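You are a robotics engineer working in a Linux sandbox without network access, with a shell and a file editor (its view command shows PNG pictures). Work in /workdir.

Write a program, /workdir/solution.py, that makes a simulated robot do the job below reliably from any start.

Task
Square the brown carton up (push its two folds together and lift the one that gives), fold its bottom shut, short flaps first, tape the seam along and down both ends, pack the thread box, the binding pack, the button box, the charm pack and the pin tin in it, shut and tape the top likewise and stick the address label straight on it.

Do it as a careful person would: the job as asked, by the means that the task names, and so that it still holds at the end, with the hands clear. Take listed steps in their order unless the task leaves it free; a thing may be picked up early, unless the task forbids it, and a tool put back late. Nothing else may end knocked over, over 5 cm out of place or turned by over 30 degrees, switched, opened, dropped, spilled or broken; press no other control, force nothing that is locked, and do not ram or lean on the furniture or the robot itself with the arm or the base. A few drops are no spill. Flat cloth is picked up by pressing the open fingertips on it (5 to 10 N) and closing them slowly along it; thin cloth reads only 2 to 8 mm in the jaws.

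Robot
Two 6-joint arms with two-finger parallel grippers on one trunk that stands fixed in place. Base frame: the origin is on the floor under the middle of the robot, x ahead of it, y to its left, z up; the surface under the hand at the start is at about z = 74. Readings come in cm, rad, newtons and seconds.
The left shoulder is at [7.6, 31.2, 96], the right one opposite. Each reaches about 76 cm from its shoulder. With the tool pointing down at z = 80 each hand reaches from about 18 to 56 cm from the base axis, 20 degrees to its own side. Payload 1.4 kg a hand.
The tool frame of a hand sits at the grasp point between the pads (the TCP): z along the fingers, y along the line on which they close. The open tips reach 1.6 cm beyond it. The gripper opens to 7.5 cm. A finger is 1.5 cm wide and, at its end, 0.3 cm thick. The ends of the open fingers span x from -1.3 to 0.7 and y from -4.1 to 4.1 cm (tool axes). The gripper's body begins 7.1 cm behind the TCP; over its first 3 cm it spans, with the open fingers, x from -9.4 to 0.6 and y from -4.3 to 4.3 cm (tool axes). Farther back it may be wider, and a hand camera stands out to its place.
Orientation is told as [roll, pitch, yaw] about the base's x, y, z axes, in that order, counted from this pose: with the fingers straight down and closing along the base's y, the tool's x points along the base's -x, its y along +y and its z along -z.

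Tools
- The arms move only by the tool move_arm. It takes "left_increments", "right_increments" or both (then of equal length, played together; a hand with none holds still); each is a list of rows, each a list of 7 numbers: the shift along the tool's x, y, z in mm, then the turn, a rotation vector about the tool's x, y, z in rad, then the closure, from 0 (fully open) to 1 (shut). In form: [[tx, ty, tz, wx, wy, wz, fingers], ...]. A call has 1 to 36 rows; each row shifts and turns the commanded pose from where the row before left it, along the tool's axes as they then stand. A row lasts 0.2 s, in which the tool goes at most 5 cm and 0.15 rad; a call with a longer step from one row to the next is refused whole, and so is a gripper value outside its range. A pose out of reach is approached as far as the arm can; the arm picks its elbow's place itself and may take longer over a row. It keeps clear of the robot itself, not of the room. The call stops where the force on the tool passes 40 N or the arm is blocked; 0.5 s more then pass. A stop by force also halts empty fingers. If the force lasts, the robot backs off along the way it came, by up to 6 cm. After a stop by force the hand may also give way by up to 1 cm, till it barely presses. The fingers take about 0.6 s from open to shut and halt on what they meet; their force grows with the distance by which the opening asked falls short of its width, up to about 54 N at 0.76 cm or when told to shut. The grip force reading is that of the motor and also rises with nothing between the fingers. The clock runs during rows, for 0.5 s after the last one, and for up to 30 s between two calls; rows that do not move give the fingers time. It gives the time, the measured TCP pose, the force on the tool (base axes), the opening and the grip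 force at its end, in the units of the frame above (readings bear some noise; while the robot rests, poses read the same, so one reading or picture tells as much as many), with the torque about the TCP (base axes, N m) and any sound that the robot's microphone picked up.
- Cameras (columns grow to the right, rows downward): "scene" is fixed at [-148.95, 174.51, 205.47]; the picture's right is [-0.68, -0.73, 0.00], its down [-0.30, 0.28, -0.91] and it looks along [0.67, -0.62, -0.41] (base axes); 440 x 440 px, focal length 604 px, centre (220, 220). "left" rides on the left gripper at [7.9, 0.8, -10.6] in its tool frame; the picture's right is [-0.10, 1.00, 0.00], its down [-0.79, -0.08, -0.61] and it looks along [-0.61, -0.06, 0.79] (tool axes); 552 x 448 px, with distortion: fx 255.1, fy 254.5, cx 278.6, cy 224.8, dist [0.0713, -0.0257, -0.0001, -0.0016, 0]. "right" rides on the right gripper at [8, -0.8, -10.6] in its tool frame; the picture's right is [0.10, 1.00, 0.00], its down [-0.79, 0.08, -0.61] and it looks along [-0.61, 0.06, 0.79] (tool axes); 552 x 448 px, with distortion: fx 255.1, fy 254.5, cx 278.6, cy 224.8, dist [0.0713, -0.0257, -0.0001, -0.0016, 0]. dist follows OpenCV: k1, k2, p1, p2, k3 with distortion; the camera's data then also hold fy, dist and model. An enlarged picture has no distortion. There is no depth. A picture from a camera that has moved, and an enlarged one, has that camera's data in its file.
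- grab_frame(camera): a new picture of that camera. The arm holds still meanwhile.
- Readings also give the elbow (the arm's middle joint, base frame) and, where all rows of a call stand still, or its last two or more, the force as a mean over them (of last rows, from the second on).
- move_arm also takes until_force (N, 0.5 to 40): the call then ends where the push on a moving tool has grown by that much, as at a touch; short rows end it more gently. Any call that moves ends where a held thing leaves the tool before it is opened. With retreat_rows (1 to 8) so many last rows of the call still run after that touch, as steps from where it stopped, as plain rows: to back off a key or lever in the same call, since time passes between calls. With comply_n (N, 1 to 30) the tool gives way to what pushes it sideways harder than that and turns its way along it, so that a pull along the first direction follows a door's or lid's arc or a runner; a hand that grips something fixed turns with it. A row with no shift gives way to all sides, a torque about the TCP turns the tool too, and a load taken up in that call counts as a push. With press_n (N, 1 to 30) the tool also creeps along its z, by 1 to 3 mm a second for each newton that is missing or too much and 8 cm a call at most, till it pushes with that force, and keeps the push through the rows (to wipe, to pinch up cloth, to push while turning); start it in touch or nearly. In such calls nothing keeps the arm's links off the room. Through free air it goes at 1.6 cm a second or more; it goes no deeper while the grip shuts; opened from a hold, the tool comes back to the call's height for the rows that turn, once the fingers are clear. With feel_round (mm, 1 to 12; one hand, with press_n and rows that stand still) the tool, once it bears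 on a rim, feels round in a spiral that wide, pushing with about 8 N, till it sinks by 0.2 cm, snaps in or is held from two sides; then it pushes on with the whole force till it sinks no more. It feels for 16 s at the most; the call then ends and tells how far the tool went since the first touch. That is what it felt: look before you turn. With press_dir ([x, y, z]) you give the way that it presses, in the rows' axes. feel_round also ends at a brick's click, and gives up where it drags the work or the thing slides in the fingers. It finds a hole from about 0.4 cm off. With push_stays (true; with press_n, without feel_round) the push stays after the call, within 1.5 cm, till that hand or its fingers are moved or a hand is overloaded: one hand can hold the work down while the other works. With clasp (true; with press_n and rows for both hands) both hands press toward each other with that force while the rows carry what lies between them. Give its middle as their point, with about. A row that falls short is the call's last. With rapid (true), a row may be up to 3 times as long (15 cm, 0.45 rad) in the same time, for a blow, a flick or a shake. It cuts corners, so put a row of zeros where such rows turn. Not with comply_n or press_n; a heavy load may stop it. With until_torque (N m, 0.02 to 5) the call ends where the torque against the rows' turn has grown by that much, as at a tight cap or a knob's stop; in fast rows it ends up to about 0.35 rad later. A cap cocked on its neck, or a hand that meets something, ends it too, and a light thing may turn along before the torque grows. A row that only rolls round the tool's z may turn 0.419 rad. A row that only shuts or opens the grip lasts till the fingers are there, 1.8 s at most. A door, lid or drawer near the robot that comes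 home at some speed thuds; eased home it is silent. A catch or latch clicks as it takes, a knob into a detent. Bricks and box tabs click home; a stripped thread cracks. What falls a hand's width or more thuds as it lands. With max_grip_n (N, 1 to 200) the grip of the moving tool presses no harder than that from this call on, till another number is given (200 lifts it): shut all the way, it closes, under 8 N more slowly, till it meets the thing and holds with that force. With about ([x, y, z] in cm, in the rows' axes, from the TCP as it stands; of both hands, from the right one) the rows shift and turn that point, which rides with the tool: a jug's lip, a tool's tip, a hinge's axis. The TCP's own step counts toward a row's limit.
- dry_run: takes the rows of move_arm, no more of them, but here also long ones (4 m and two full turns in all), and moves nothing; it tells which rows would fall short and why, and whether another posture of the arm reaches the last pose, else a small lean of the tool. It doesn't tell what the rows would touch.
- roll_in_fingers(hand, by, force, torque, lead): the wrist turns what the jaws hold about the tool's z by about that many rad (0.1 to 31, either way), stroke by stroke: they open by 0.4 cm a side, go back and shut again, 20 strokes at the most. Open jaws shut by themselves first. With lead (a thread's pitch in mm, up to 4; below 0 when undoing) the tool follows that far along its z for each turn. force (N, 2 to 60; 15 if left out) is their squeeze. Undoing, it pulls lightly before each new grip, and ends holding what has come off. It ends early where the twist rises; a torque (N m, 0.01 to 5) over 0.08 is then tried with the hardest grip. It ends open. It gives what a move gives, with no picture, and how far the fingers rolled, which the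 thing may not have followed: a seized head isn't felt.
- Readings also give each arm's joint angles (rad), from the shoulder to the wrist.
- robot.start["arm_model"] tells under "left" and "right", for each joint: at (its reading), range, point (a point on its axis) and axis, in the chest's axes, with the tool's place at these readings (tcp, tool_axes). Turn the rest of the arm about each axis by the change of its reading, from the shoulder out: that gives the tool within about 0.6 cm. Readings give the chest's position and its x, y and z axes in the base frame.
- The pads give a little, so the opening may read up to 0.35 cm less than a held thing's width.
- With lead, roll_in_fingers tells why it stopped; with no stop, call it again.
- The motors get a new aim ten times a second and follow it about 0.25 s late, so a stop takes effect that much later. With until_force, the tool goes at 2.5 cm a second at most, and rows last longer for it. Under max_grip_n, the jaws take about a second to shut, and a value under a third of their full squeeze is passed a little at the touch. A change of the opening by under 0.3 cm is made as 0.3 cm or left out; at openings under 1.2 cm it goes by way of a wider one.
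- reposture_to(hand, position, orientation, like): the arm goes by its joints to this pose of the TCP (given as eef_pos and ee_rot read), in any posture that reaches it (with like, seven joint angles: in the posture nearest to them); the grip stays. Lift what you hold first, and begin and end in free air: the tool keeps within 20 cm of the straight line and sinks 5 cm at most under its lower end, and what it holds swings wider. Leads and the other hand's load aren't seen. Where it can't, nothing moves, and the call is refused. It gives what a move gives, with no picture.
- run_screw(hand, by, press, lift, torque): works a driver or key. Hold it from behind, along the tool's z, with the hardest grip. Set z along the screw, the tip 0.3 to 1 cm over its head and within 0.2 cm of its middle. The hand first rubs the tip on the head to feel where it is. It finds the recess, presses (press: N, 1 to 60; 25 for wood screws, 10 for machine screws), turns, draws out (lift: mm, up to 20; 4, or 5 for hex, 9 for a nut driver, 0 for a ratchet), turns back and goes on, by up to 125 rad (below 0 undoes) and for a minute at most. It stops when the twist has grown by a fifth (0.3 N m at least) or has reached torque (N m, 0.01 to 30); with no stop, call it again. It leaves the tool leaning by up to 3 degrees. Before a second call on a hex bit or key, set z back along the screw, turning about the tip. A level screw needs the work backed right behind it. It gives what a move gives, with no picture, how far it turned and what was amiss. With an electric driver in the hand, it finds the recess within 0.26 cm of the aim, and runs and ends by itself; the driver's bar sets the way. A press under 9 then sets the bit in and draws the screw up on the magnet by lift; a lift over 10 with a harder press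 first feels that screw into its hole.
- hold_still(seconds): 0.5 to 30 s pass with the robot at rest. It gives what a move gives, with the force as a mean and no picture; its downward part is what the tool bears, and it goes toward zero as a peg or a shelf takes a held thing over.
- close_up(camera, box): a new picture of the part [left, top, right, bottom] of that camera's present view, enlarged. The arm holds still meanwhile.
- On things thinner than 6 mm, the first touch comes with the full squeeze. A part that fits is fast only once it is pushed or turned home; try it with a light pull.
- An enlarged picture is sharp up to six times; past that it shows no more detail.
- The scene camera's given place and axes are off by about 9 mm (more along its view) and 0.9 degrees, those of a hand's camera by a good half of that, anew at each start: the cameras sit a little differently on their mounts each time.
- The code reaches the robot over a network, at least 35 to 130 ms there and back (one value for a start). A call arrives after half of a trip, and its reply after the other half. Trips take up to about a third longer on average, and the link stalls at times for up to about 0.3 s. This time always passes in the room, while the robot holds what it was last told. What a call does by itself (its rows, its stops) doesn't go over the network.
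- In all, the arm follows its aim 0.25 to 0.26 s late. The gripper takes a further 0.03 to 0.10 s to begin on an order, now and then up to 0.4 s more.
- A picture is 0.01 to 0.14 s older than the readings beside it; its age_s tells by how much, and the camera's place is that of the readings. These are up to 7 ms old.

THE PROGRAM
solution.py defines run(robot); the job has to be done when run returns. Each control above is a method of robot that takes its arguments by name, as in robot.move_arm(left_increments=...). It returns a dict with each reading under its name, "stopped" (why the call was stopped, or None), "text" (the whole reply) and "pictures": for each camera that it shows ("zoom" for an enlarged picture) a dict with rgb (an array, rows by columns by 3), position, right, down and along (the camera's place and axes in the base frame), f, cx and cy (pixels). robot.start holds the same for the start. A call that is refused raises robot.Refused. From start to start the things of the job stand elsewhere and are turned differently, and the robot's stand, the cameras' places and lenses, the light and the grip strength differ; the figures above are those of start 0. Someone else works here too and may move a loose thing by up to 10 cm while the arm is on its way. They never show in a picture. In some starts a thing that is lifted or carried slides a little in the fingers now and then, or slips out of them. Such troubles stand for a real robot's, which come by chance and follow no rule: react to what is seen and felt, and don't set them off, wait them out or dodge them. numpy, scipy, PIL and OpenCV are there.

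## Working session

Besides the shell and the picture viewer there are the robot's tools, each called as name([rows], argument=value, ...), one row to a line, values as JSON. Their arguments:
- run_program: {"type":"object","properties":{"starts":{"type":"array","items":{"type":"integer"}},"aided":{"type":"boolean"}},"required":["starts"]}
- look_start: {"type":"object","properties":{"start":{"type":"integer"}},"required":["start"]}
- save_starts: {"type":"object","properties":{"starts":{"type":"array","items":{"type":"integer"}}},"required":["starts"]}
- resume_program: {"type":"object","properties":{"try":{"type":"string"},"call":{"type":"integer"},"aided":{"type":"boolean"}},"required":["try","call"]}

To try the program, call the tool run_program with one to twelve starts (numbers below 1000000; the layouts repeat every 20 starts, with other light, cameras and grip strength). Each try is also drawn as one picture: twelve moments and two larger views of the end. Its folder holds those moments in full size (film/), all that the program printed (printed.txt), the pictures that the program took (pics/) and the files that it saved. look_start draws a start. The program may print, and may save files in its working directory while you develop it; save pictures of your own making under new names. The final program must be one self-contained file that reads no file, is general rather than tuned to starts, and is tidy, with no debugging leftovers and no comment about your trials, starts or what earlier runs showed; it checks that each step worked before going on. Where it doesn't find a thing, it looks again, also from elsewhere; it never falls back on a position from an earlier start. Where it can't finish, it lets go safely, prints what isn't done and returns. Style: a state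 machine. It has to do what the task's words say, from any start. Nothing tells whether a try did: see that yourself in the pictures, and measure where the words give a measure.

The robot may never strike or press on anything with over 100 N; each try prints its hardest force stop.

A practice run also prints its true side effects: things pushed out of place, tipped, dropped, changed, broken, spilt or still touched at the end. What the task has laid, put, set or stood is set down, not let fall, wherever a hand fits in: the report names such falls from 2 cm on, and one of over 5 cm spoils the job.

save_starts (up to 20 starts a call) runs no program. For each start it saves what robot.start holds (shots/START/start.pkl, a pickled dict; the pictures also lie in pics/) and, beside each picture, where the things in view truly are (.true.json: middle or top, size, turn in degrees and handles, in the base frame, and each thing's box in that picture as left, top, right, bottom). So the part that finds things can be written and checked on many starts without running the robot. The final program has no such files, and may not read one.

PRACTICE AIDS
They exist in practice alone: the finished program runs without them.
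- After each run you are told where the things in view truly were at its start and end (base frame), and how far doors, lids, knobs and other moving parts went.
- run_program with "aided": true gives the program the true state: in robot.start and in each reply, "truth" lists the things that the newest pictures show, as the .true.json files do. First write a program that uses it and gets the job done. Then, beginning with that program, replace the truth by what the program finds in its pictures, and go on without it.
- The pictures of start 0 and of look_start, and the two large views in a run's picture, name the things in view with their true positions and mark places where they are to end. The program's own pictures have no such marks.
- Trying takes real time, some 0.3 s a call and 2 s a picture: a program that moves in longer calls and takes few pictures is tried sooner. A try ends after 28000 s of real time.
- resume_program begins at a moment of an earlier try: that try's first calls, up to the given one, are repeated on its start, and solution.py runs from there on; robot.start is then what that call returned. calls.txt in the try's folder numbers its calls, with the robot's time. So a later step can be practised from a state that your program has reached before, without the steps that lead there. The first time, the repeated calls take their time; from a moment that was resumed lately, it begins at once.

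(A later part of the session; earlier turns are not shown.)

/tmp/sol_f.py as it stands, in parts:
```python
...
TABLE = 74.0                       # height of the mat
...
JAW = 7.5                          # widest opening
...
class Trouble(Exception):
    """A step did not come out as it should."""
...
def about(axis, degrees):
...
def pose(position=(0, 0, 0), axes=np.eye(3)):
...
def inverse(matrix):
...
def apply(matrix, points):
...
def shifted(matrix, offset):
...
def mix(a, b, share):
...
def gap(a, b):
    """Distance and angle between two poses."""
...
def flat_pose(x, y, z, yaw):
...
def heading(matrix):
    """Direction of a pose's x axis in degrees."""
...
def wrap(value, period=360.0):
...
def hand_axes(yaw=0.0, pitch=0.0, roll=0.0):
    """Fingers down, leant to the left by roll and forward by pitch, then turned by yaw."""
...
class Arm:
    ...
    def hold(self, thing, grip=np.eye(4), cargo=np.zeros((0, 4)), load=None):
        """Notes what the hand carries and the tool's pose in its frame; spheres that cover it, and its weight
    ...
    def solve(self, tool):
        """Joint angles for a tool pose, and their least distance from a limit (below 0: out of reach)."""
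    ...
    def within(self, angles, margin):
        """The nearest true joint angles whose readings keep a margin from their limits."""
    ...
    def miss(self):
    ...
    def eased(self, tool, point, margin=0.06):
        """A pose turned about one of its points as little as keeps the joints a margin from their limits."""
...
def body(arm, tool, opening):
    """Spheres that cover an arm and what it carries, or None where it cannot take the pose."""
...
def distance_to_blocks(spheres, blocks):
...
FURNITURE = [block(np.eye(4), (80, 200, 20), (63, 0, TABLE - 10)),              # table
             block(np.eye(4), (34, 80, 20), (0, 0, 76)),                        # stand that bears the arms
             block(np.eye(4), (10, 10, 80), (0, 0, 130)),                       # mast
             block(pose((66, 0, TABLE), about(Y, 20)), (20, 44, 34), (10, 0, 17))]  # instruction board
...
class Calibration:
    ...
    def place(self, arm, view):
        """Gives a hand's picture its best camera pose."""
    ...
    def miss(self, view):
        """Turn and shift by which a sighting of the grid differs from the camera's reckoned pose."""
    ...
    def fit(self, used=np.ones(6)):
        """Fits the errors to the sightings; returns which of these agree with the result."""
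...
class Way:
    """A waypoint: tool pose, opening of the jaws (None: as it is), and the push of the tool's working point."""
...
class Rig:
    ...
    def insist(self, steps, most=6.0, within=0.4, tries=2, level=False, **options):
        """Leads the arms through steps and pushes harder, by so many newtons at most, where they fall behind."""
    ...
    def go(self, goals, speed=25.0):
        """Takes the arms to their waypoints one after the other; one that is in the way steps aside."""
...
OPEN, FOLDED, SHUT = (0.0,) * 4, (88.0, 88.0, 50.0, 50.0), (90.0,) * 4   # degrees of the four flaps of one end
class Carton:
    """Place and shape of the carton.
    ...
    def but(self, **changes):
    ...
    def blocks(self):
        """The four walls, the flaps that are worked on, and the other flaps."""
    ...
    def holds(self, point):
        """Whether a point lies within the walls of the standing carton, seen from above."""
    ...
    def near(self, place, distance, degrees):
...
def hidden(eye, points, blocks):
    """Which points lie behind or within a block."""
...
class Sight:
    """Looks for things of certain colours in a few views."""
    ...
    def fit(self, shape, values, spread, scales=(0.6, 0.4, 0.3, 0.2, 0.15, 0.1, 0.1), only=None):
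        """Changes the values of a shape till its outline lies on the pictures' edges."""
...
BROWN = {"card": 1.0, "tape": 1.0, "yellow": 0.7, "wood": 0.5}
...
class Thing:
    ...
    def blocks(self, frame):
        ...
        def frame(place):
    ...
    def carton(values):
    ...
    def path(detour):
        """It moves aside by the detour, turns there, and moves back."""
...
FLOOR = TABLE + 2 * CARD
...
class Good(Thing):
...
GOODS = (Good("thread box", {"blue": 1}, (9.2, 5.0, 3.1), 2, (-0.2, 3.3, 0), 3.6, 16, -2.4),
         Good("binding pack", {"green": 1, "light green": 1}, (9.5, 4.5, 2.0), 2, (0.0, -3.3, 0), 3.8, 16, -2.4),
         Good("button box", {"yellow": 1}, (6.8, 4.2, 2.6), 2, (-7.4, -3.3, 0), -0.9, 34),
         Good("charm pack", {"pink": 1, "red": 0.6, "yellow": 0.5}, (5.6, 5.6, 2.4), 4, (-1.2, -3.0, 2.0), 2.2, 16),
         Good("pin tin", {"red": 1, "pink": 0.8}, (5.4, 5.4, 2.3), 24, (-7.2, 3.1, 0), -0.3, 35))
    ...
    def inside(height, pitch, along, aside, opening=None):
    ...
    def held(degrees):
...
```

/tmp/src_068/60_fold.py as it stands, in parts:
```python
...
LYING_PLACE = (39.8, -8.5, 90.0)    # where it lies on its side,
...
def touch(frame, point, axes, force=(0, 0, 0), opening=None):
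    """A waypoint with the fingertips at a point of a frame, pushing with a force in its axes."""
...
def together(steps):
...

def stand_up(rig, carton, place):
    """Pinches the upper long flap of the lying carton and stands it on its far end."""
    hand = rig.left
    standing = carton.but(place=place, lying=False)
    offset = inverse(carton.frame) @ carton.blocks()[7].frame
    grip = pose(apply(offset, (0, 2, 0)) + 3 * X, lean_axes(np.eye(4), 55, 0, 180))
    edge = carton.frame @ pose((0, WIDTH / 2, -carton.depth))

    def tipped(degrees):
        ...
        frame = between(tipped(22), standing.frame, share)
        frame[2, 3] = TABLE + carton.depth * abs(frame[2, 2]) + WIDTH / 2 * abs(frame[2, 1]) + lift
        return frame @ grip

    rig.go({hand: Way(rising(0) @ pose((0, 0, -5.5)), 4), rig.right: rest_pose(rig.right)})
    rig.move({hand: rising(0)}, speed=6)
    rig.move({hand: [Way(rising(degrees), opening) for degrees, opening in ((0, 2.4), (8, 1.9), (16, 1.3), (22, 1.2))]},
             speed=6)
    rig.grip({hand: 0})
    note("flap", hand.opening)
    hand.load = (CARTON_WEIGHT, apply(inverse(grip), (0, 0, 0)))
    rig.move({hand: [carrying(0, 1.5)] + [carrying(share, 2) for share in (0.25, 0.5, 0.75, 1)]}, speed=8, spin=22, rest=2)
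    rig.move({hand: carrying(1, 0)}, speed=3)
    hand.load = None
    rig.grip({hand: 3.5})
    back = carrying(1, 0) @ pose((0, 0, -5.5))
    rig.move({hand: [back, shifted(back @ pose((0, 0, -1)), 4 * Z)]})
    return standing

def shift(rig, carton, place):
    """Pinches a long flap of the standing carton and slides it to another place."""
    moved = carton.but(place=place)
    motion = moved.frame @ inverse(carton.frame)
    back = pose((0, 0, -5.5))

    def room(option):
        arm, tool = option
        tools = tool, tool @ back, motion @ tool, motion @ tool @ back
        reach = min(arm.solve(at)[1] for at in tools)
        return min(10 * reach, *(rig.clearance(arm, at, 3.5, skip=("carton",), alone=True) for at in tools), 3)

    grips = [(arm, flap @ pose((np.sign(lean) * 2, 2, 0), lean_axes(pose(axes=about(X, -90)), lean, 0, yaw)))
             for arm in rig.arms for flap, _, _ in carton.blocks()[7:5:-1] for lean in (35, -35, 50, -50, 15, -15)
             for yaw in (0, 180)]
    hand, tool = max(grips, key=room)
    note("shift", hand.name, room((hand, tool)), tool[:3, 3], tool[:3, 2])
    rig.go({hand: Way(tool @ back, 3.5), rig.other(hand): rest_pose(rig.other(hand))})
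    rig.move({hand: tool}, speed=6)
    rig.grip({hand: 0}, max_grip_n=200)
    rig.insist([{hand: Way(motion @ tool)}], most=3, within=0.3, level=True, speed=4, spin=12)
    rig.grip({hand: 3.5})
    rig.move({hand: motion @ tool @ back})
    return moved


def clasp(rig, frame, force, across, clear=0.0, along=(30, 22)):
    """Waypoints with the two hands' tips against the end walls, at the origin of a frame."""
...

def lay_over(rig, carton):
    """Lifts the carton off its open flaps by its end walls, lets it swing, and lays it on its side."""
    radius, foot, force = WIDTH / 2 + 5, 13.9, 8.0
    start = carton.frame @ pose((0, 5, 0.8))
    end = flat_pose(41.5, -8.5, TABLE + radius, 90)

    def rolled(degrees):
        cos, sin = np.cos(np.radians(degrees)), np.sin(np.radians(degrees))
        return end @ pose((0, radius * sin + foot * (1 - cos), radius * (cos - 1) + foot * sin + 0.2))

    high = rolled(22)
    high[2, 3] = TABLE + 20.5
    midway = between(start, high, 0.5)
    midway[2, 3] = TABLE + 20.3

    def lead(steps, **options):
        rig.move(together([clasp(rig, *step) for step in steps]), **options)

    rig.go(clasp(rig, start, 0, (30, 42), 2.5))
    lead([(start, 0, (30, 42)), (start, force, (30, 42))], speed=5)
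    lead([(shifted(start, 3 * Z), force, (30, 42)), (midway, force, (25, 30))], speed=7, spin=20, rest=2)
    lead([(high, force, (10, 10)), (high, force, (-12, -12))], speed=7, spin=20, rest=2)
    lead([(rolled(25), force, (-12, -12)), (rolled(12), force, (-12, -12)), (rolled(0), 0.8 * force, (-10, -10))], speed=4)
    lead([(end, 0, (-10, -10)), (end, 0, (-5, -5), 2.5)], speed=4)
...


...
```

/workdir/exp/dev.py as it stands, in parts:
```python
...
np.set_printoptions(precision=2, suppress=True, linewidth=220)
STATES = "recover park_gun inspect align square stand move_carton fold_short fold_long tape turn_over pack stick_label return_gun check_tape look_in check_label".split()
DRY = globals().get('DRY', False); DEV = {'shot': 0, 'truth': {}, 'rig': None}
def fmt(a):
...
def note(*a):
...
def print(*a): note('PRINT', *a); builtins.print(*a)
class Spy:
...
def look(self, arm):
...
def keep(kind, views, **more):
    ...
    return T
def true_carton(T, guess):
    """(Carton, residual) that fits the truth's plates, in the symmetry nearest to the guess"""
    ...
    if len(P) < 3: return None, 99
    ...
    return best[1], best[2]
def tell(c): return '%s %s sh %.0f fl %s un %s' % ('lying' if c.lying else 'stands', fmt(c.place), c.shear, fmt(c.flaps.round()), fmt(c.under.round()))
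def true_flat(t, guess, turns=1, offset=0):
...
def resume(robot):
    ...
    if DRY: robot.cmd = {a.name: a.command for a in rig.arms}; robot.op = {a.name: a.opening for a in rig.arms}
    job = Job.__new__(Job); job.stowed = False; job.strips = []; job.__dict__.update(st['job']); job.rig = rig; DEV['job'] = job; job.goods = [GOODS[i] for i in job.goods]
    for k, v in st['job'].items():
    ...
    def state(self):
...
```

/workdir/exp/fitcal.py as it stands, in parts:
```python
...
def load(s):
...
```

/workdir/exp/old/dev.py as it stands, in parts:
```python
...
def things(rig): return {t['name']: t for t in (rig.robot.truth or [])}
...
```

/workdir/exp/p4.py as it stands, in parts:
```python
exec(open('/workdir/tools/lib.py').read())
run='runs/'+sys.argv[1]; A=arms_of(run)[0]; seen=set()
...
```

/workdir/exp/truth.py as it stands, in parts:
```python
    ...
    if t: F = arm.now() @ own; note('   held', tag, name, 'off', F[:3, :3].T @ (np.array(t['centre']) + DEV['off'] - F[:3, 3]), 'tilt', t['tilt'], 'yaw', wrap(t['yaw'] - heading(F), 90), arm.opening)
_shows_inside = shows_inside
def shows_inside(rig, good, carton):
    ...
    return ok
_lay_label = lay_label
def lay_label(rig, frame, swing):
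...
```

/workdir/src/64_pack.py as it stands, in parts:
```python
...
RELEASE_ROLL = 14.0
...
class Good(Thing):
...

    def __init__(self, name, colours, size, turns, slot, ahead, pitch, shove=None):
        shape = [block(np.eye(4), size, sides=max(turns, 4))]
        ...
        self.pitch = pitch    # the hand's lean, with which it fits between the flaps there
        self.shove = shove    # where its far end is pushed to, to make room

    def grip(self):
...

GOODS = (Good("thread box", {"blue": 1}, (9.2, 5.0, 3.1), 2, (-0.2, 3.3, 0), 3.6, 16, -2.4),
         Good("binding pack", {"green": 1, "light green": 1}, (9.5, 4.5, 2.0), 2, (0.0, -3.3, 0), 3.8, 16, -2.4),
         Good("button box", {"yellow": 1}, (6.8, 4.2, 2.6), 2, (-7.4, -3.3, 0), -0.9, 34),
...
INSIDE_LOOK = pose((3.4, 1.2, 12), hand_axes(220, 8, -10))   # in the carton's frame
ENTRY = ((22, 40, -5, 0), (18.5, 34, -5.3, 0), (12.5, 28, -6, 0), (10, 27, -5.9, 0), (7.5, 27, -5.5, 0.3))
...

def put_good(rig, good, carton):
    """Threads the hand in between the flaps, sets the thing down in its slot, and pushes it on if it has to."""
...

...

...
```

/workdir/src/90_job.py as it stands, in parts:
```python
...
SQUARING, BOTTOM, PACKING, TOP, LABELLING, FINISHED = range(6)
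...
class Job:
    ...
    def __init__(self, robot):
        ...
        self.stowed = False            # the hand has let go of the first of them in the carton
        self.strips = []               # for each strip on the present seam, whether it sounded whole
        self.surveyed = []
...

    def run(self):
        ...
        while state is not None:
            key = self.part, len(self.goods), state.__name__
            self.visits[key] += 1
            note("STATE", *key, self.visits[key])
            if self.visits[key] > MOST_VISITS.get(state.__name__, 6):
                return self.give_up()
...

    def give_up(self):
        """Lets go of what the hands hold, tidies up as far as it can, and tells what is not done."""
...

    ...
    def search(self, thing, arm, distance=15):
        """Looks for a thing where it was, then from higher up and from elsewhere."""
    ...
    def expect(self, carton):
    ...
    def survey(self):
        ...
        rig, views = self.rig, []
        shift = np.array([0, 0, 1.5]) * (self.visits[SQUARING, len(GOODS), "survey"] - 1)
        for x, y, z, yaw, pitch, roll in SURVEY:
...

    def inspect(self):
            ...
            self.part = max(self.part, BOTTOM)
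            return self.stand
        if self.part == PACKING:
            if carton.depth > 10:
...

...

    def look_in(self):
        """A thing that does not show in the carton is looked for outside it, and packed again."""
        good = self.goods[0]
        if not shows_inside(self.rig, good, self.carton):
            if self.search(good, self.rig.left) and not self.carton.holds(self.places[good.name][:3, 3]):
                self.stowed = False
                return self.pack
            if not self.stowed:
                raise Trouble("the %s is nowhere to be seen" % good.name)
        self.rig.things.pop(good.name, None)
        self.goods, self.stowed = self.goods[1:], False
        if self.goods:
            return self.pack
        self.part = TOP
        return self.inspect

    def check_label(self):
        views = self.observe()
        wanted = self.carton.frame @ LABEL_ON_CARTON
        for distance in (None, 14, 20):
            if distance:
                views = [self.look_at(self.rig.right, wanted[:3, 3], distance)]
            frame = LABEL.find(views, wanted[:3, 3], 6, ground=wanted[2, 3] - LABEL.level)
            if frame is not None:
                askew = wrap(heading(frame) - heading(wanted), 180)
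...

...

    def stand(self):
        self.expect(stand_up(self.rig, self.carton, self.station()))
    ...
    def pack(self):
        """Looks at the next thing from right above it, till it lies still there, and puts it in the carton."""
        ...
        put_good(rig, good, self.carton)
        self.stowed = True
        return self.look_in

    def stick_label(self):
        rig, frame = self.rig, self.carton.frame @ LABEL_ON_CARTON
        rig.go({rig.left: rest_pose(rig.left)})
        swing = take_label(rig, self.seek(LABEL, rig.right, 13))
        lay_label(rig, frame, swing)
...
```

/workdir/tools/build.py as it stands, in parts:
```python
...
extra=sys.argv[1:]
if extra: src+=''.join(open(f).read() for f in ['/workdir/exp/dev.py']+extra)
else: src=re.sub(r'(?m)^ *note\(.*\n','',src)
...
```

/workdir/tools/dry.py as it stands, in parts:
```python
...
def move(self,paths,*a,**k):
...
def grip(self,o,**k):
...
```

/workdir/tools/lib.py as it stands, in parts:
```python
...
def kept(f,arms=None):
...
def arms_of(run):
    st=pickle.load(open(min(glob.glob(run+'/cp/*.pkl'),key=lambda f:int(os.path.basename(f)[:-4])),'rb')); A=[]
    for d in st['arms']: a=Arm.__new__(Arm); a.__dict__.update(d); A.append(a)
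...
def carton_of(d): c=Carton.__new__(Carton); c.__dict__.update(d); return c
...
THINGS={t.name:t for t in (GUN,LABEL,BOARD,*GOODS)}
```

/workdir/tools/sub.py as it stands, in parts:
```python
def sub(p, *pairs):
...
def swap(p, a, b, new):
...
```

View /workdir/v/a.png

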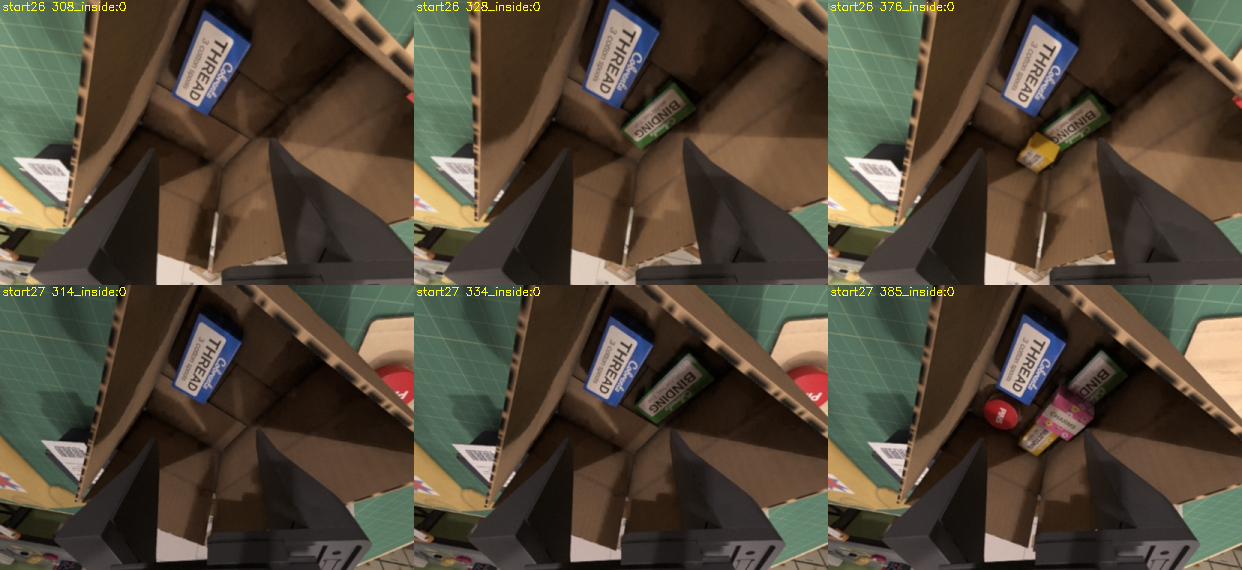

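```bash
cd /workdir && cat > /tmp/t5.py <<'EOF'
exec(open('/workdir/tools/lib.py').read())
exec(open('/workdir/exp/dev.py').read().split('def true_carton')[1].join(['def true_carton','']).split('def tell')[0])
import time
E={}
for run in sorted(glob.glob('runs/069_start*')):
    A,mat=arms_of(run); off=pickle.load(open(run+'/cp/'+os.path.basename(sorted(glob.glob(run+'/cp/*.pkl'))[0]),'rb'))['off']
    for f in sorted(glob.glob(run+'/k/*inside.pkl')):
        d=kept(f,A); v=d['views'][0]; c=carton_of(d['carton']); g=THINGS[d['name']]
        tc,res=true_carton(v.truth,c); t=v.truth[g.name]
        errs=[]
        for dx in ((0,0,0),(1,1,2),(-1,1,-2),(1,-1,0),(-1.2,-1,3)):
            vals=Sight([v],BROWN).fit(lambda p:c.but(place=p).blocks(),c.place+dx,(1.5,1.5,4),(1.2,0.9,0.7,0.5,0.35,0.25,0.15,0.1),None); errs.append(np.linalg.norm((vals-off-tc.place)[:2]))
        c2=c.but(place=tc.place+off)
        def seen(g):
            level = FLOOR - c2.frame[2, 3] + g.slot[2] + g.size[2]
            P=np.array([(x, y, level) for x in np.arange(-11, 11.1, 0.25) for y in np.arange(-7.5, 7.6, 0.25)]); W=apply(c2.frame,P)
            votes = Sight([v], dict([*g.colours.items()][:1])).votes(W)[0]
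            return P[(votes>0)&~hidden(v.eye,W,c2.blocks())]
        P=seen(g); T=apply(inverse(c2.frame),t['centre']+off)
        others=[len(seen(o))/16 for o in GOODS[GOODS.index(g)+1:]]
        print(run[-2:],g.name[:6],'carton',np.round(errs,1),'| area %.1f'%(len(P)/16),'near end err',(np.percentile(P[:,0],[1,3,10])-(T[0]-g.size[0]/2)).round(1),'mid',((np.percentile(P,2,0)+np.percentile(P,98,0))/2-T)[:2].round(1),'absent',np.round(others,1))
EOF
python3 /tmp/t5.py | sort -k2,2 -s
```

```text
11 bindin carton [0.1 1.3 0.1 1.8 0.1] | area 7.5 near end err [0.5 0.5 0.7] mid [0.3 0.2] absent [5.9 0.  0. ]
13 bindin carton [0.1 1.6 0.1 1.  0.1] | area 6.6 near end err [0.5 0.5 0.6] mid [0.2 0.1] absent [6.5 0.  0. ]
14 bindin carton [0.2 0.3 0.2 1.5 0.7] | area 5.8 near end err [0.4 0.5 0.5] mid [0.1 0.3] absent [4.7 0.  0. ]
21 bindin carton [0.3 1.8 0.3 1.8 0.3] | area 7.1 near end err [0.2 0.2 0.5] mid [0.1 0.1] absent [5.7 0.1 0. ]
22 bindin carton [0.2 0.5 0.2 1.5 0.2] | area 9.4 near end err [0.3 0.4 0.6] mid [0.2 0.4] absent [6. 0. 0.]
24 bindin carton [0.1 0.9 0.1 1.7 0.4] | area 6.9 near end err [0.3 0.3 0.6] mid [0.2 0.4] absent [5.6 0.1 0. ]
25 bindin carton [0.  1.6 0.  1.  0. ] | area 8.1 near end err [0.4 0.4 0.6] mid [0.3 0.4] absent [4.7 0.  0. ]
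26 bindin carton [0.9 2.8 0.5 2.1 0.5] | area 8.8 near end err [-0.3 -0.3 -0.1] mid [-0.2  0.2] absent [7.2 0.  0. ]
27 bindin carton [0.2 1.7 0.2 1.8 0.2] | area 5.5 near end err [0.2 0.2 0.4] mid [-0.2  0.4] absent [5.2 0.  0. ]
29 bindin carton [0.2 1.2 0.2 1.6 0.2] | area 6.6 near end err [0.  0.  0.3] mid [0.  0.5] absent [8.2 0.  0. ]
11 button carton [0.1 1.3 0.1 1.8 0.1] | area 20.2 near end err [0.2 0.4 1.2] mid [5.6 0.1] absent [0. 0.]
13 button carton [0.1 1.6 0.1 0.8 0.1] | area 19.1 near end err [0.1 0.2 1.1] mid [ 5.7 -0. ] absent [0. 0.]
14 button carton [0.2 0.2 0.2 0.2 0.8] | area 19.6 near end err [0.1 0.3 1.3] mid [ 5.3 -0.1] absent [0. 0.]
21 button carton [0.2 1.7 0.2 1.4 0.1] | area 26.1 near end err [-0.   0.2  1.2] mid [ 5.6 -0.2] absent [0. 0.]
22 button carton [0.2 0.7 0.2 1.7 0.2] | area 27.5 near end err [-0.1  0.2  1.2] mid [5.2 0.1] absent [0. 0.]
24 button carton [0.2 1.1 0.2 1.9 0.1] | area 24.6 near end err [0.1 0.4 1.4] mid [5.3 0.1] absent [0.2 0. ]
25 button carton [0.1 1.7 0.1 0.7 0. ] | area 17.2 near end err [0.1 0.4 1.4] mid [5.4 0. ] absent [0. 0.]
26 button carton [0.3 1.4 0.1 0.4 0.1] | area 28.4 near end err [-0.   0.5  2.2] mid [ 3.8 -0.9] absent [0. 0.]
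27 button carton [0.2 2.  0.2 1.6 0.2] | area 21.6 near end err [0.1 0.4 1.4] mid [5.4 0. ] absent [0. 0.]
29 button carton [0.2 0.7 0.2 1.6 0.2] | area 25.3 near end err [0.  0.5 1.5] mid [ 5.9 -0.1] absent [0. 0.]
11 charm  carton [0.1 1.3 0.1 2.3 0.1] | area 7.8 near end err [0.3 0.3 0.6] mid [1.  0.5] absent [20.]
13 charm  carton [0.1 2.  0.1 0.7 0.1] | area 8.6 near end err [0.3 0.3 0.5] mid [0.9 0.4] absent [19.1]
14 charm  carton [0.2 0.3 0.2 0.2 0.7] | area 15.5 near end err [0.3 0.5 0.9] mid [1.  0.3] absent [11.9]
21 charm  carton [0.1 1.7 0.2 1.5 0.1] | area 18.4 near end err [0.4 0.4 0.7] mid [0.9 0.4] absent [8.6]
22 charm  carton [0.1 1.1 0.1 1.4 0.1] | area 19.0 near end err [0.2 0.2 0.7] mid [0.8 0.4] absent [6.8]
24 charm  carton [0.1 1.8 0.1 1.8 0.1] | area 18.8 near end err [0.4 0.4 0.9] mid [0.9 0.4] absent [8.6]
25 charm  carton [0.  0.9 0.  1.1 0. ] | area 10.6 near end err [0.3 0.3 0.6] mid [1.  0.4] absent [17.8]
26 charm  carton [0.1 0.3 0.1 0.4 0.4] | area 12.7 near end err [-0.   0.2  0.2] mid [0.5 0.4] absent [14.2]
27 charm  carton [0.8 1.2 0.8 1.7 0.4] | area 17.1 near end err [0.4 0.7 0.9] mid [1.  0.4] absent [9.9]
29 charm  carton [0.2 0.7 0.2 1.7 0.2] | area 16.1 near end err [0.4 0.4 0.7] mid [0.9 0.4] absent [11.7]
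11 pin ti carton [0.  1.3 0.4 2.3 0.1] | area 44.3 near end err [0.  0.3 1. ] mid [ 3.5 -4.3] absent []
13 pin ti carton [0.1 1.6 0.1 0.8 0.1] | area 44.0 near end err [0.  0.3 1. ] mid [ 3.6 -4.1] absent []
14 pin ti carton [0.2 0.3 0.2 0.2 0.7] | area 35.8 near end err [0.1 0.4 0.9] mid [ 2.7 -3.6] absent []
21 pin ti carton [0.2 1.7 0.2 1.4 0.1] | area 34.2 near end err [-0.   0.2  1. ] mid [ 3.  -3.9] absent []
22 pin ti carton [0.2 0.5 0.2 1.7 0.2] | area 31.9 near end err [0.1 0.4 0.9] mid [ 2.8 -3.8] absent []
24 pin ti carton [0.1 0.4 0.1 2.  0.3] | area 35.4 near end err [-0.   0.2  1. ] mid [ 3.1 -3.7] absent []
25 pin ti carton [0.  2.  0.  0.9 0. ] | area 44.0 near end err [0.1 0.3 1.1] mid [ 3.4 -4.3] absent []
26 pin ti carton [0.1 1.8 0.1 0.7 0.1] | area 37.1 near end err [-0.   0.2  1. ] mid [ 3.  -4.4] absent []
27 pin ti carton [0.3 1.1 0.3 1.9 0.3] | area 36.5 near end err [-0.2  0.1  0.8] mid [ 2.9 -3.7] absent []
29 pin ti carton [0.2 0.7 0.2 1.9 0.2] | area 38.2 near end err [-0.   0.2  1. ] mid [ 3.3 -3.7] absent []
11 thread carton [0.1 1.4 0.9 2.  0.1] | area 14.3 near end err [0.3 0.4 0.7] mid [0.2 0.1] absent [0. 0. 0. 0.]
13 thread carton [0.  1.9 0.  0.7 0. ] | area 14.9 near end err [0.2 0.5 0.5] mid [ 0.1 -0.2] absent [0. 0. 0. 0.]
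14 thread carton [0.2 0.2 0.2 1.6 0.7] | area 15.2 near end err [0.4 0.4 0.7] mid [0.2 0.1] absent [0. 0. 0. 0.]
21 thread carton [0.1 1.7 0.1 1.8 0.1] | area 14.4 near end err [0.5 0.5 0.7] mid [0.3 0. ] absent [0. 0. 0. 0.]
22 thread carton [0.2 1.3 0.2 1.6 0.2] | area 15.7 near end err [0.3 0.3 0.6] mid [0.4 0.1] absent [0. 0. 0. 0.]
24 thread carton [0.2 1.7 0.2 1.9 0.5] | area 15.9 near end err [0.3 0.3 0.5] mid [ 0.2 -0. ] absent [0.  0.  0.1 0. ]
25 thread carton [0.1 0.5 0.1 1.  0.1] | area 14.8 near end err [0.4 0.4 0.7] mid [0.2 0. ] absent [0. 0. 0. 0.]
26 thread carton [0.4 0.4 0.2 0.4 0.3] | area 14.8 near end err [0.3 0.3 0.6] mid [0.1 0.1] absent [0. 0. 0. 0.]
27 thread carton [0.2 0.2 0.2 1.5 0.2] | area 15.6 near end err [0.2 0.5 0.7] mid [ 0.1 -0. ] absent [0. 0. 0. 0.]
29 thread carton [0.2 0.5 0.2 1.2 0.2] | area 14.3 near end err [0.4 0.4 0.7] mid [ 0.3 -0. ] absent [0. 0. 0. 0.]
```

```bash
cd /workdir && cp -r src /tmp/src_069 && cat tools/sub.py && cat > /tmp/p.py <<'EOF'
exec(open('/workdir/tools/sub.py').read())
p='/workdir/src/64_pack.py'; s=open(p).read()
s=s[:s.index('def put_good')]+'''def within(carton, good, height, pitch, along, aside, opening=None):
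    """A waypoint with the fingertips so high over the carton's floor, and a share of the way aside to a thing's slot."""
    axes = carton.frame[:3, :3] @ about(X, RELEASE_ROLL * np.sign(good.slot[1]) * aside) @ hand_axes(180, pitch, 0)
    return touch(carton.frame, (along, aside * good.slot[1], FLOOR - carton.frame[2, 3] + height), axes, opening=opening)


def reach_in(rig, carton, good, ways, opening=None):
    """Threads the left hand in between the flaps, and on through some waypoints."""
    rig.go({rig.left: within(carton, good, *ENTRY[0], opening)})
    rig.move({rig.left: [within(carton, good, *step) for step in ENTRY[1:]] + ways}, speed=8, spin=25, rest=1)


def draw_out(rig, carton, good, rise):
    """Lifts the left hand clear of the goods, and threads it out."""
    ways = [within(carton, good, *ENTRY[-1])] + [within(carton, good, *step, 3.5) for step in ENTRY[-2::-1]]
    rig.move({rig.left: [shifted(rig.left.goal, rise * Z)] + ways}, speed=10, spin=25)


def put_good(rig, good, carton):
    """Sets a thing down in its slot, with a light grip in which it turns level if it has drooped."""
    hand = rig.left
    rise = FLOOR - carton.frame[2, 3] + good.slot[2] + good.size[2] / 2 + good.width / 2 * np.sin(np.radians(RELEASE_ROLL))
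    axes = about(X, RELEASE_ROLL * np.sign(good.slot[1])) @ about(Z, 180)
    down, clear = carton.frame @ pose((*good.slot[:2], rise), axes) @ good.grip(), 3.6 - good.slot[2]
    reach_in(rig, carton, good, [shifted(down, clear * Z)])
    rig.move({hand: down}, speed=4, rest=2, max_grip_n=10)
    note("down", hand.miss(), hand.opening, rig.robot.last.get("left_grasp_force"))
    hand.hold(None)
    rig.grip({hand: good.width + 0.9})
    draw_out(rig, carton, good, clear)


def shove_good(rig, good, carton):
    """Pushes a long thing on from behind, which makes room for a short one."""
    def behind(rise, along, aside=1.0):
        pitch = np.interp(along, (-8.2, -7.2, -6.45, -5.2, -3.75), (42, 38, 33, 25, 16))
        return within(carton, good, good.size[2] - 1.2 + rise, pitch, along, aside)

    reach_in(rig, carton, good, [behind(2.8, -6, 0.9), behind(2.4, -8, 0.9)], 2)
    rig.move({rig.left: behind(0, -8)}, speed=5)
    rig.move({rig.left: [behind(0, -6), behind(0, -3.8)]}, speed=4, rest=1)
    draw_out(rig, carton, good, 2.5)


def patch_inside(view, good, carton):
    """The places (x, y in the carton's frame, 16 to a square cm) where a view shows a thing's colour in the carton."""
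    level = FLOOR - carton.frame[2, 3] + good.slot[2] + good.size[2]
    places = np.array(list(product(np.arange(-11, 11.1, 0.25), np.arange(-7.5, 7.6, 0.25), [level])))
    points = apply(carton.frame, places)
    votes = Sight([view], dict([*good.colours.items()][:1])).votes(points)[0]
    return places[(votes > 0) & ~hidden(view.eye, points, carton.blocks()), :2]
'''
open(p,'w').write(s)
sub(p,('slot, ahead, pitch, shove=None):','slot, ahead, pitch, rear=-np.inf):'),
 ("        self.shove = shove    # where its far end is pushed to, to make room\n","        self.rear = rear      # how far back it may reach without being in the way\n"),
 ('3.6, 16, -2.4)','3.6, 16, -3.5)'),('3.8, 16, -2.4)','3.8, 16, -3.5)'))
p='/workdir/src/90_job.py'
swap(p,'    def look_in(self):','    def check_label','''    def look_in(self):
        """A thing that lies in the next one's way is pushed on; one that does not show is sought and packed again."""
        rig, good = self.rig, self.goods[0]
        rig.go({rig.left: Way(self.carton.frame @ INSIDE_LOOK, JAW)})
        view = rig.look(rig.left)
        patch = patch_inside(view, good, self.carton)
        note("   patch", good.name, len(patch) / 16, self.patch_before / 16, len(patch) and np.percentile(patch[:, 0], 3))
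        if len(patch) < self.patch_before + 45:
            if self.search(good, rig.left) and not self.carton.holds(self.places[good.name][:3, 3]):
                self.stowed = False
                return self.pack
            if not self.stowed:
                raise Trouble("the %s is nowhere to be seen" % good.name)
        elif np.percentile(patch[:, 0], 3) < good.rear and self.visits[self.key(self.shove)] < 3:
            return self.shove
        rig.things.pop(good.name, None)
        self.goods, self.stowed = self.goods[1:], False
        if self.goods:
            self.patch_before = len(patch_inside(view, self.goods[0], self.carton))
            return self.pack
        self.part = TOP
        return self.inspect

''')
sub(p,('''            key = self.part, len(self.goods), state.__name__
            self.visits[key] += 1
            note("STATE", *key, self.visits[key])
            if self.visits[key] > MOST''','''            self.visits[self.key(state)] += 1
            note("STATE", *self.key(state), self.visits[self.key(state)])
            if self.visits[self.key(state)] > MOST'''),
('''    def give_up(self):''','''    def key(self, state):
        """Visits to a state are counted anew for each part of the job and each thing to pack."""
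        return self.part, len(self.goods), state.__name__

    def give_up(self):'''),
('self.visits[SQUARING, len(GOODS), "survey"]','self.visits[self.key(self.survey)]'),
('''        self.stowed = True
        return self.look_in
''','''        self.stowed = True
        return self.inspect

    def shove(self):
        shove_good(self.rig, self.goods[0], self.carton)
        return self.inspect
'''),
('''        self.strips = [] ''','''        self.patch_before = 0          # how much of its colour showed in the carton without it
        self.strips = [] '''))
p='/workdir/exp/truth.py'
swap(p,'_shows_inside = ','_lay_label = ','''_patch_inside = patch_inside
def patch_inside(v, good, carton):
    job = DEV['job']
    if DRY: return np.zeros((0, 2)) if good is not job.goods[0] or not job.stowed else np.full((100, 2), -2.0 if job.visits[job.key(job.shove)] else -5.0)
    if good is job.goods[0] and not hasattr(v, 'told_of'):
        v.told_of = 1; keep('inside', [v], carton=carton.__dict__, name=good.name); c, res = true_carton(v.truth, carton); K = (c if res < 1 else carton).frame
        note('   inside', *[g.name.split()[0] + fmt(np.r_[apply(inverse(K), t['centre']), wrap(t['yaw'] - heading(K), 180), t['tilt']].round(1)) for g in GOODS for t in [v.truth.get(g.name)] if t and t['centre'][1] < 4], 'moved', K[:3, 3] + DEV['off'] - carton.frame[:3, 3])
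    return _patch_inside(v, good, carton)
''')
sub('/workdir/exp/dev.py',('check_tape look_in','check_tape shove slide look_in'),('job.strips = [];','job.strips = []; job.patch_before = 0;'))
p='/workdir/src/60_fold.py'
sub(p,('def lay_over(rig, carton):','''def slide(rig, carton, place):
    """Takes the lying carton by its end walls and slides it to another place."""
    def hands(share, force, clear=0.0):
        at = mix(carton.place, place, share)
        return clasp(rig, flat_pose(*at[:2], TABLE + 11, at[2]), force, (-5, -5), clear)

    rig.go(hands(0, 0, 2.5))
    rig.move(together([hands(0, 0), hands(0, 5)]), speed=5)
    rig.move(together([hands(1, 5), hands(1, 0), hands(1, 0, 2.5)]), speed=4, spin=12)
    return carton.but(place=place)


def lay_over(rig, carton):'''),
('''    rig.grip({hand: 0})
    note("flap", hand.opening)
''','''    pinch_flap(rig, hand)
'''),
('''    rig.grip({hand: 0}, max_grip_n=200)
    rig.insist([{hand: Way(motion''','''    pinch_flap(rig, hand)
    rig.insist([{hand: Way(motion'''),
('def stand_up(rig','''def pinch_flap(rig, hand):
    rig.grip({hand: 0}, max_grip_n=200)
    note("flap", hand.opening)
    if hand.opening < 0.1:
        raise Trouble("the hand missed the flap")


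def stand_up(rig'''))
p='/workdir/src/90_job.py'
sub(p,('''            return self.stand
''','''            return self.stand if carton.near(LYING_PLACE, 3, 8) else self.slide
'''),('''    def stand(self):''','''    def slide(self):
        self.expect(slide(self.rig, self.carton, LYING_PLACE))
        return self.inspect

    def stand(self):'''))
EOF
python3 /tmp/p.py && cat tools/dry.py && grep -h ' flap \|carton lying' runs/06[3-9]_start*/log.txt | awk '/flap/{print $3}' | sort | uniq -c
```

```text
def sub(p, *pairs):
    s=open(p).read()
    for a,b in pairs:
        assert s.count(a)==1,(p,a,s.count(a))
        s=s.replace(a,b)
    open(p,'w').write(s)
def swap(p, a, b, new):
    s=open(p).read(); i=s.index(a); j=s.index(b,i) if b else len(s); open(p,'w').write(s[:i]+new+s[j:])
"""kinematics-only run of solution.py"""
import glob,json,pickle,sys,os,numpy as np
D='/tmp/dry'+os.environ.get('FAULT',''); os.makedirs(D,exist_ok=True); os.chdir(D)
if os.path.exists('log.txt'): os.remove('log.txt')
G={'DRY':True}; exec(compile(open(os.environ.get('SRC','/workdir/solution.py')).read(),'solution.py','exec'),G); G['DRY']=True
from scipy.spatial.transform import Rotation
class Fake:
    class Refused(Exception): pass
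    def __init__(s):
        n=os.environ.get('S','16'); s.start=pickle.load(open(f'/workdir/shots/{n}/start.pkl','rb')); s.start['truth']=[t for k in('13',n) for f in glob.glob(f'/workdir/shots/{k}/pics/*.true.json') for t in json.load(open(f))['things']]; s.arms={n:G['Arm'](n,s.start) for n in('left','right')}
        s.cmd={n:a.read for n,a in s.arms.items()}; s.op={n:7.5 for n in s.arms}; s.t=0; s.worst={}; s.held={}
    def reply(s):
        r={'text':'heard: rip','stopped':None,'time_s':round(s.t,1),'pictures':{}}
        for n,a in s.arms.items():
            q,m=a.solve(a.seat@s.cmd[n]); r[n+'_joint angles']=np.insert(q,2,0); r[n+'_eef_pos']=s.cmd[n][:3,3]
            r[n+'_ee_rot']=Rotation.from_matrix(s.cmd[n][:3,:3]@G['DOWN']).as_euler('xyz'); r[n+'_opening']=s.op[n]; r[n+'_wrist_force']=[0,0,0]; r[n+'_grasp_force']=0; r[n+'_torque']=[0,0,0]
        return r
    def move_arm(s,**k):
        for n in s.arms:
            for row in k.get(n+'_increments',[]):
                s.cmd[n]=s.cmd[n]@G['pose'](np.array(row[:3])/10,G['turn'](row[3:6])); s.op[n]=7.5*(1-row[6])
                if s.op[n]>s.held.get(n,0): s.held[n]=0
                s.op[n]=max(s.op[n],s.held.get(n,0))
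        s.t+=0.5+0.2*max(len(k.get(n+'_increments',[])) for n in s.arms); return s.reply()
    def reposture_to(s,**k): return s.reply()
    def hold_still(s,seconds): s.t+=seconds; return s.reply()
rows0=G['Rig'].rows; SEEN={}
def rows(self,arm,ways,counts):
    r=rows0(self,arm,ways,counts); SEEN[arm.name]=r[1]; return r
G['Rig'].rows=rows; move0=G['Rig'].move
COUNT={}
def move(self,paths,*a,**k):
    if 'FAULT' in os.environ:
        fr=sys._getframe(1)
        while fr.f_code.co_name!='run' or 'key' not in fr.f_locals: fr=fr.f_back
        key=fr.f_locals['key']; COUNT[key]=COUNT.get(key,0)+1
        if COUNT[key]==int(os.environ['FAULT']) and key[2] not in('recover','survey','inspect'): raise G['Trouble']('fault at %s:%d'%(sys._getframe(1).f_code.co_name,sys._getframe(1).f_lineno))
        return move0(self,paths,*a,**k)
    SEEN.clear(); before={x.name:(None,x.goal,None,x.closure) for x in self.arms}; r=move0(self,paths,*a,**k); n=max(len(v) for v in SEEN.values()); w={}
    room={**{k:v for k,v in self.things.items() if k!='carton' and sys._getframe(1).f_code.co_name!='grip' and k.split()[-1] not in sys._getframe(1).f_code.co_name and 'good' not in sys._getframe(1).f_code.co_name},'plate':G['FURNITURE'][1:3],'board':G['FURNITURE'][3:]}
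    for i in range(n):
        S={}
        for x in self.arms:
            st=SEEN[x.name][i] if x.name in SEEN else before[x.name]; E=x.eased(st[1],x.point); S[x.name]=G['body'](x,E,7.5*(1-st[3])); m=(6-np.degrees(G['gap'](E,st[1])[1]))/10
            if x.name in SEEN:
                w[x.name+' eased6']=min(w.get(x.name+' eased6',9),m*10)
                if S[x.name] is not None:
                    for key,b in room.items(): w[x.name+' '+key]=min(w.get(x.name+' '+key,9),G['distance_to_blocks'](S[x.name],b))
                    if 'carton' in self.things and sys._getframe(1).f_code.co_name=='travel':
                        T=S[x.name]; T=T[np.linalg.norm(T[:,:3]-st[1][:3,3],axis=1)>5.5]; w[x.name+' carton']=min(w.get(x.name+' carton',9),G['distance_to_blocks'](T,self.things['carton'])+.4)
        if all(v is not None for v in S.values()): w['arms']=min(w.get('arms',9),G['distance_between'](S['left'],S['right'])-.5)
    for i in range(n):
        C=[G['body'](x,x.seat@(SEEN[x.name][i][0] if x.name in SEEN else x.command),7.5*(1-x.closure)) for x in self.arms]
        if all(c is not None for c in C):
            n0=len(self.right.cargo); R=np.delete(C[1],np.s_[len(C[1])-17-n0:len(C[1])-17],0)
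            w['links-4']=min(w.get('links-4',9),G['distance_between'](C[0][-13:],R)-4,G['distance_between'](C[0],R[-13:])-4)
    if sys._getframe(1).f_code.co_name!='travel':
        for k,v in w.items():
            if v<G.setdefault('WORST',{}).get(k,(9,))[0]: G['WORST'][k]=(round(float(v),1),next(f.function for f in __import__('inspect').stack()[1:] if f.function not in('insist','grip','roll','lay','lift','lift_off','seize')))
    bad={k:round(float(v),1) for k,v in w.items() if v<0.6}
    if bad:
        import traceback; print('WARN',[(f.name,f.lineno) for f in traceback.extract_stack()[:-1] if f.filename=='solution.py'][-2:],bad)
    return r
G['Rig'].move=move
now0=G['Arm'].now; G['Arm'].now=lambda a: a.goal if hasattr(a,'goal') else now0(a)
G['Calibration'].settle=lambda s,v:True
grip0=G['Rig'].grip
def grip(self,o,**k):
    r=grip0(self,o,**k); import inspect; fr=inspect.stack()[1]
    if fr.function=='seize': a=fr.frame.f_locals['arm']; a.opening=f.held[a.name]=fr.frame.f_locals['thing'].width
    return r
G['Rig'].grip=grip
f=Fake()
if 'true_carton' in G: G['DEV']['place']=G['true_carton']({t['name']:t for fn in glob.glob('/workdir/shots/%s/pics/*.true.json'%os.environ.get('S','16')) for t in json.load(open(fn))['things']},G['Carton'](G['FLAT_PLACE'],True,88))[0].place
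G['run'](f); print('dry ok, t=%.0f'%f.t)
      2 0.00
      1 0.24
     18 0.25
     19 0.26
     13 0.27
      3 0.28
```

```bash
cd /workdir && cat > /tmp/p.py <<'EOF'
exec(open('/workdir/tools/sub.py').read())
sub('/workdir/src/64_pack.py',('+ ways}, speed=10, spin=25)','+ ways}, speed=10, spin=25, max_grip_n=200)'))
sub('/workdir/tools/dry.py',("""        while fr.f_code.co_name!='run' or 'key' not in fr.f_locals: fr=fr.f_back
        key=fr.f_locals['key'];""","""        while fr.f_code.co_name!='run' or 'self' not in fr.f_locals: fr=fr.f_back
        key=fr.f_locals['self'].key(fr.f_locals['state']);"""),
("    return r\nG['Rig'].grip=grip","    if fr.function=='pinch_flap': a=fr.frame.f_locals['hand']; a.opening=f.held[a.name]=.26\n    return r\nG['Rig'].grip=grip"))
EOF
python3 /tmp/p.py; N=40 tools/b.sh exp/truth.py; cat > /tmp/t6.py <<'EOF'
exec(open('/workdir/tools/lib.py').read())
A,mat=arms_of('runs/069_start22')
class R: arms=A
for x in (30,32,34,37,40,43,46,49):
  for y,h in ((-8.5,90),(-5,80),(-12,100),(-8.5,75),(-8.5,105)):
    c=Carton((x,y,h),True,under=SHUT); out=[]
    for clear in (0,2.5):
      W=clasp(R,flat_pose(x,y,TABLE+11,h),0,(-5,-5),clear)
      for a,w in W.items():
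        E=a.eased(w.tool,w.point); S=body(a,E,0)
        out.append('%s m%.2f e%.0f f%.1f c%.1f'%(a.name[0],a.solve(w.tool)[1],np.degrees(gap(E,w.tool)[1]),distance_to_blocks(S,FURNITURE[1:]),distance_to_blocks(S[np.linalg.norm(S[:,:3]-E[:3,3],axis=1)>2.5],c.blocks())) if S is not None else 'NONE')
    print(x,y,h,' | '.join(out))
EOF
python3 /tmp/t6.py
```

```text
WARN [('square', 2115), ('square_up', 1285)] {'left pin tin': 0.1}
WARN [('square', 2115), ('square_up', 1288)] {'left pin tin': 0.1}
WARN [('square', 2115), ('square_up', 1289)] {'left pin tin': 0.1}
WARN [('press_label', 2424), ('press_label', 1864)] {'left eased6': 0.6}
WARN [('press_label', 1866), ('lift_off', 1215)] {'left eased6': 0.6}
dry ok, t=1176
30 -8.5 90 l m0.99 e0 f9.7 c0.8 | r m0.62 e0 f10.6 c0.3 | l m0.97 e0 f9.7 c3.3 | r m0.59 e0 f10.6 c2.8
30 -5 80 l m0.78 e0 f11.5 c0.8 | r m0.77 e0 f9.8 c0.3 | l m0.75 e0 f11.7 c3.3 | r m0.74 e0 f9.6 c2.8
30 -12 100 l m0.90 e0 f8.8 c0.8 | r m0.47 e0 f12.1 c0.3 | l m0.83 e0 f8.8 c3.3 | r m0.44 e0 f12.3 c2.8
30 -8.5 75 l m0.71 e0 f12.6 c0.8 | r m0.74 e0 f9.0 c0.3 | l m0.68 e0 f13.1 c3.3 | r m0.72 e0 f8.3 c2.8
30 -8.5 105 l m0.74 e0 f8.7 c0.8 | r m0.46 e0 f13.1 c0.3 | l m0.67 e0 f8.1 c3.3 | r m0.42 e0 f13.5 c2.8
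32 -8.5 90 l m0.95 e0 f10.7 c0.8 | r m0.59 e0 f11.5 c0.3 | l m0.93 e0 f10.7 c3.3 | r m0.56 e0 f11.5 c2.8
32 -5 80 l m0.73 e0 f12.8 c0.8 | r m0.75 e0 f10.2 c0.3 | l m0.70 e0 f13.1 c3.3 | r m0.72 e0 f10.1 c2.8
32 -12 100 l m0.97 e0 f9.3 c0.8 | r m0.44 e0 f13.3 c0.3 | l m0.90 e0 f9.1 c3.3 | r m0.40 e0 f13.6 c2.8
32 -8.5 75 l m0.66 e0 f14.1 c0.8 | r m0.75 e0 f9.9 c0.3 | l m0.63 e0 f14.5 c3.3 | r m0.72 e0 f9.8 c2.8
32 -8.5 105 l m0.81 e0 f8.9 c0.8 | r m0.42 e0 f14.4 c0.3 | l m0.74 e0 f8.8 c3.3 | r m0.38 e0 f14.9 c2.8
34 -8.5 90 l m0.90 e0 f11.8 c0.8 | r m0.56 e0 f12.6 c0.3 | l m0.88 e0 f11.8 c3.3 | r m0.53 e0 f12.6 c2.8
34 -5 80 l m0.68 e0 f14.2 c0.8 | r m0.73 e0 f11.0 c0.3 | l m0.65 e0 f14.5 c3.3 | r m0.70 e0 f10.8 c2.8
34 -12 100 l m1.05 e0 f10.1 c0.8 | r m0.40 e0 f14.7 c0.3 | l m0.98 e0 f9.9 c3.3 | r m0.36 e0 f15.0 c2.8
34 -8.5 75 l m0.60 e0 f15.6 c0.8 | r m0.74 e0 f10.5 c0.3 | l m0.57 e0 f16.1 c3.3 | r m0.71 e0 f10.2 c2.8
34 -8.5 105 l m0.89 e0 f9.5 c0.8 | r m0.37 e0 f15.9 c0.3 | l m0.82 e0 f9.2 c3.3 | r m0.33 e0 f16.4 c2.8
37 -8.5 90 l m0.83 e0 f13.9 c0.8 | r m0.51 e0 f14.6 c0.3 | l m0.81 e0 f13.9 c3.3 | r m0.48 e0 f14.6 c2.8
37 -5 80 l m0.60 e0 f16.4 c0.8 | r m0.68 e0 f12.6 c0.3 | l m0.57 e0 f16.4 c3.3 | r m0.66 e0 f12.4 c2.8
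37 -12 100 l m1.03 e0 f11.7 c0.8 | r m0.33 e0 f16.5 c0.3 | l m1.03 e0 f11.4 c3.3 | r m0.29 e0 f16.3 c2.8
37 -8.5 75 l m0.50 e0 f15.2 c0.8 | r m0.70 e0 f11.9 c0.3 | l m0.47 e0 f15.3 c3.3 | r m0.68 e0 f11.5 c2.8
37 -8.5 105 l m1.01 e0 f10.8 c0.8 | r m0.29 e0 f15.9 c0.3 | l m0.94 e0 f10.5 c3.3 | r m0.25 e0 f15.7 c2.8
40 -8.5 90 l m0.75 e0 f16.2 c0.8 | r m0.44 e0 f16.7 c0.3 | l m0.73 e0 f16.2 c3.3 | r m0.41 e0 f16.7 c2.8
40 -5 80 l m0.50 e0 f15.4 c0.8 | r m0.62 e0 f14.6 c0.3 | l m0.47 e0 f15.5 c3.3 | r m0.61 e0 f14.3 c2.8
40 -12 100 l m0.96 e0 f13.7 c0.8 | r m0.25 e0 f15.5 c0.3 | l m0.97 e0 f13.4 c3.3 | r m0.21 e0 f15.2 c2.8
40 -8.5 75 l m0.37 e0 f13.9 c0.8 | r m0.66 e0 f13.7 c0.3 | l m0.35 e0 f13.8 c3.3 | r m0.64 e0 f13.3 c2.8
40 -8.5 105 l m1.04 e0 f12.7 c0.8 | r m0.19 e0 f14.7 c0.3 | l m1.04 e0 f12.3 c3.3 | r m0.15 e0 f14.4 c2.8
43 -8.5 90 l m0.66 e0 f15.6 c0.8 | r m0.36 e0 f15.7 c0.3 | l m0.65 e0 f15.9 c3.3 | r m0.33 e0 f15.7 c2.8
43 -5 80 l m0.38 e0 f13.2 c0.8 | r m0.56 e0 f16.9 c0.3 | l m0.36 e0 f12.6 c3.3 | r m0.54 e0 f16.5 c2.8
43 -12 100 l m0.89 e0 f16.1 c0.8 | r m0.13 e0 f14.1 c0.3 | l m0.89 e0 f15.7 c3.3 | r m0.09 e0 f13.7 c2.8
43 -8.5 75 l m0.20 e0 f11.7 c0.8 | r m0.60 e0 f15.8 c0.3 | l m0.18 e0 f11.0 c3.3 | r m0.59 e0 f15.4 c2.8
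43 -8.5 105 l m0.98 e0 f14.9 c0.8 | r m0.05 e0 f12.2 c0.3 | l m0.98 e0 f14.4 c3.3 | r m-0.01 e2 f12.7 c2.8
46 -8.5 90 l m0.54 e0 f14.2 c0.8 | r m0.25 e0 f14.2 c0.3 | l m0.54 e0 f14.0 c3.3 | r m0.23 e0 f14.4 c2.8
46 -5 80 l m0.22 e0 f10.3 c0.8 | r m0.48 e0 f16.0 c0.3 | l m0.19 e0 f9.8 c3.3 | r m0.47 e0 f16.2 c2.8
46 -12 100 l m0.80 e0 f15.7 c0.8 | r m-0.04 e2 f12.8 c0.3 | l m0.81 e0 f16.2 c3.3 | r m-0.12 e4 f12.7 c2.8
46 -8.5 75 l m-0.56 e4 f10.3 c1.0 | r m0.53 e0 f16.6 c0.3 | l m-0.55 e4 f9.5 c3.4 | r m0.52 e0 f16.8 c2.8
46 -8.5 105 l m0.90 e0 f16.8 c0.8 | r m-0.28 e5 f11.0 c0.4 | l m0.91 e0 f16.8 c3.3 | r m-0.47 e6 f11.7 c2.8
49 -8.5 90 l m0.37 e0 f11.2 c0.8 | r m0.10 e0 f11.5 c0.3 | l m0.40 e0 f11.1 c3.3 | r m0.07 e0 f12.5 c2.8
49 -5 80 l m-0.50 e4 f8.8 c0.9 | r m0.38 e0 f14.2 c0.3 | l m-0.49 e4 f8.3 c3.4 | r m0.37 e0 f15.0 c2.8
49 -12 100 l m0.69 e0 f14.6 c0.8 | r m-0.68 e7 f11.9 c0.3 | l m0.71 e0 f15.2 c3.3 | r m-0.86 e8 f11.9 c2.8
49 -8.5 75 l m-1.49 e11 f9.5 c1.1 | r m0.45 e0 f15.7 c0.3 | l m-1.49 e11 f8.8 c3.6 | r m0.44 e0 f15.9 c2.8
49 -8.5 105 l m0.81 e0 f15.9 c0.8 | r m-1.23 e10 f10.1 c0.3 | l m0.82 e0 f16.3 c3.3 | r m-1.43 e11 f10.3 c2.7
```

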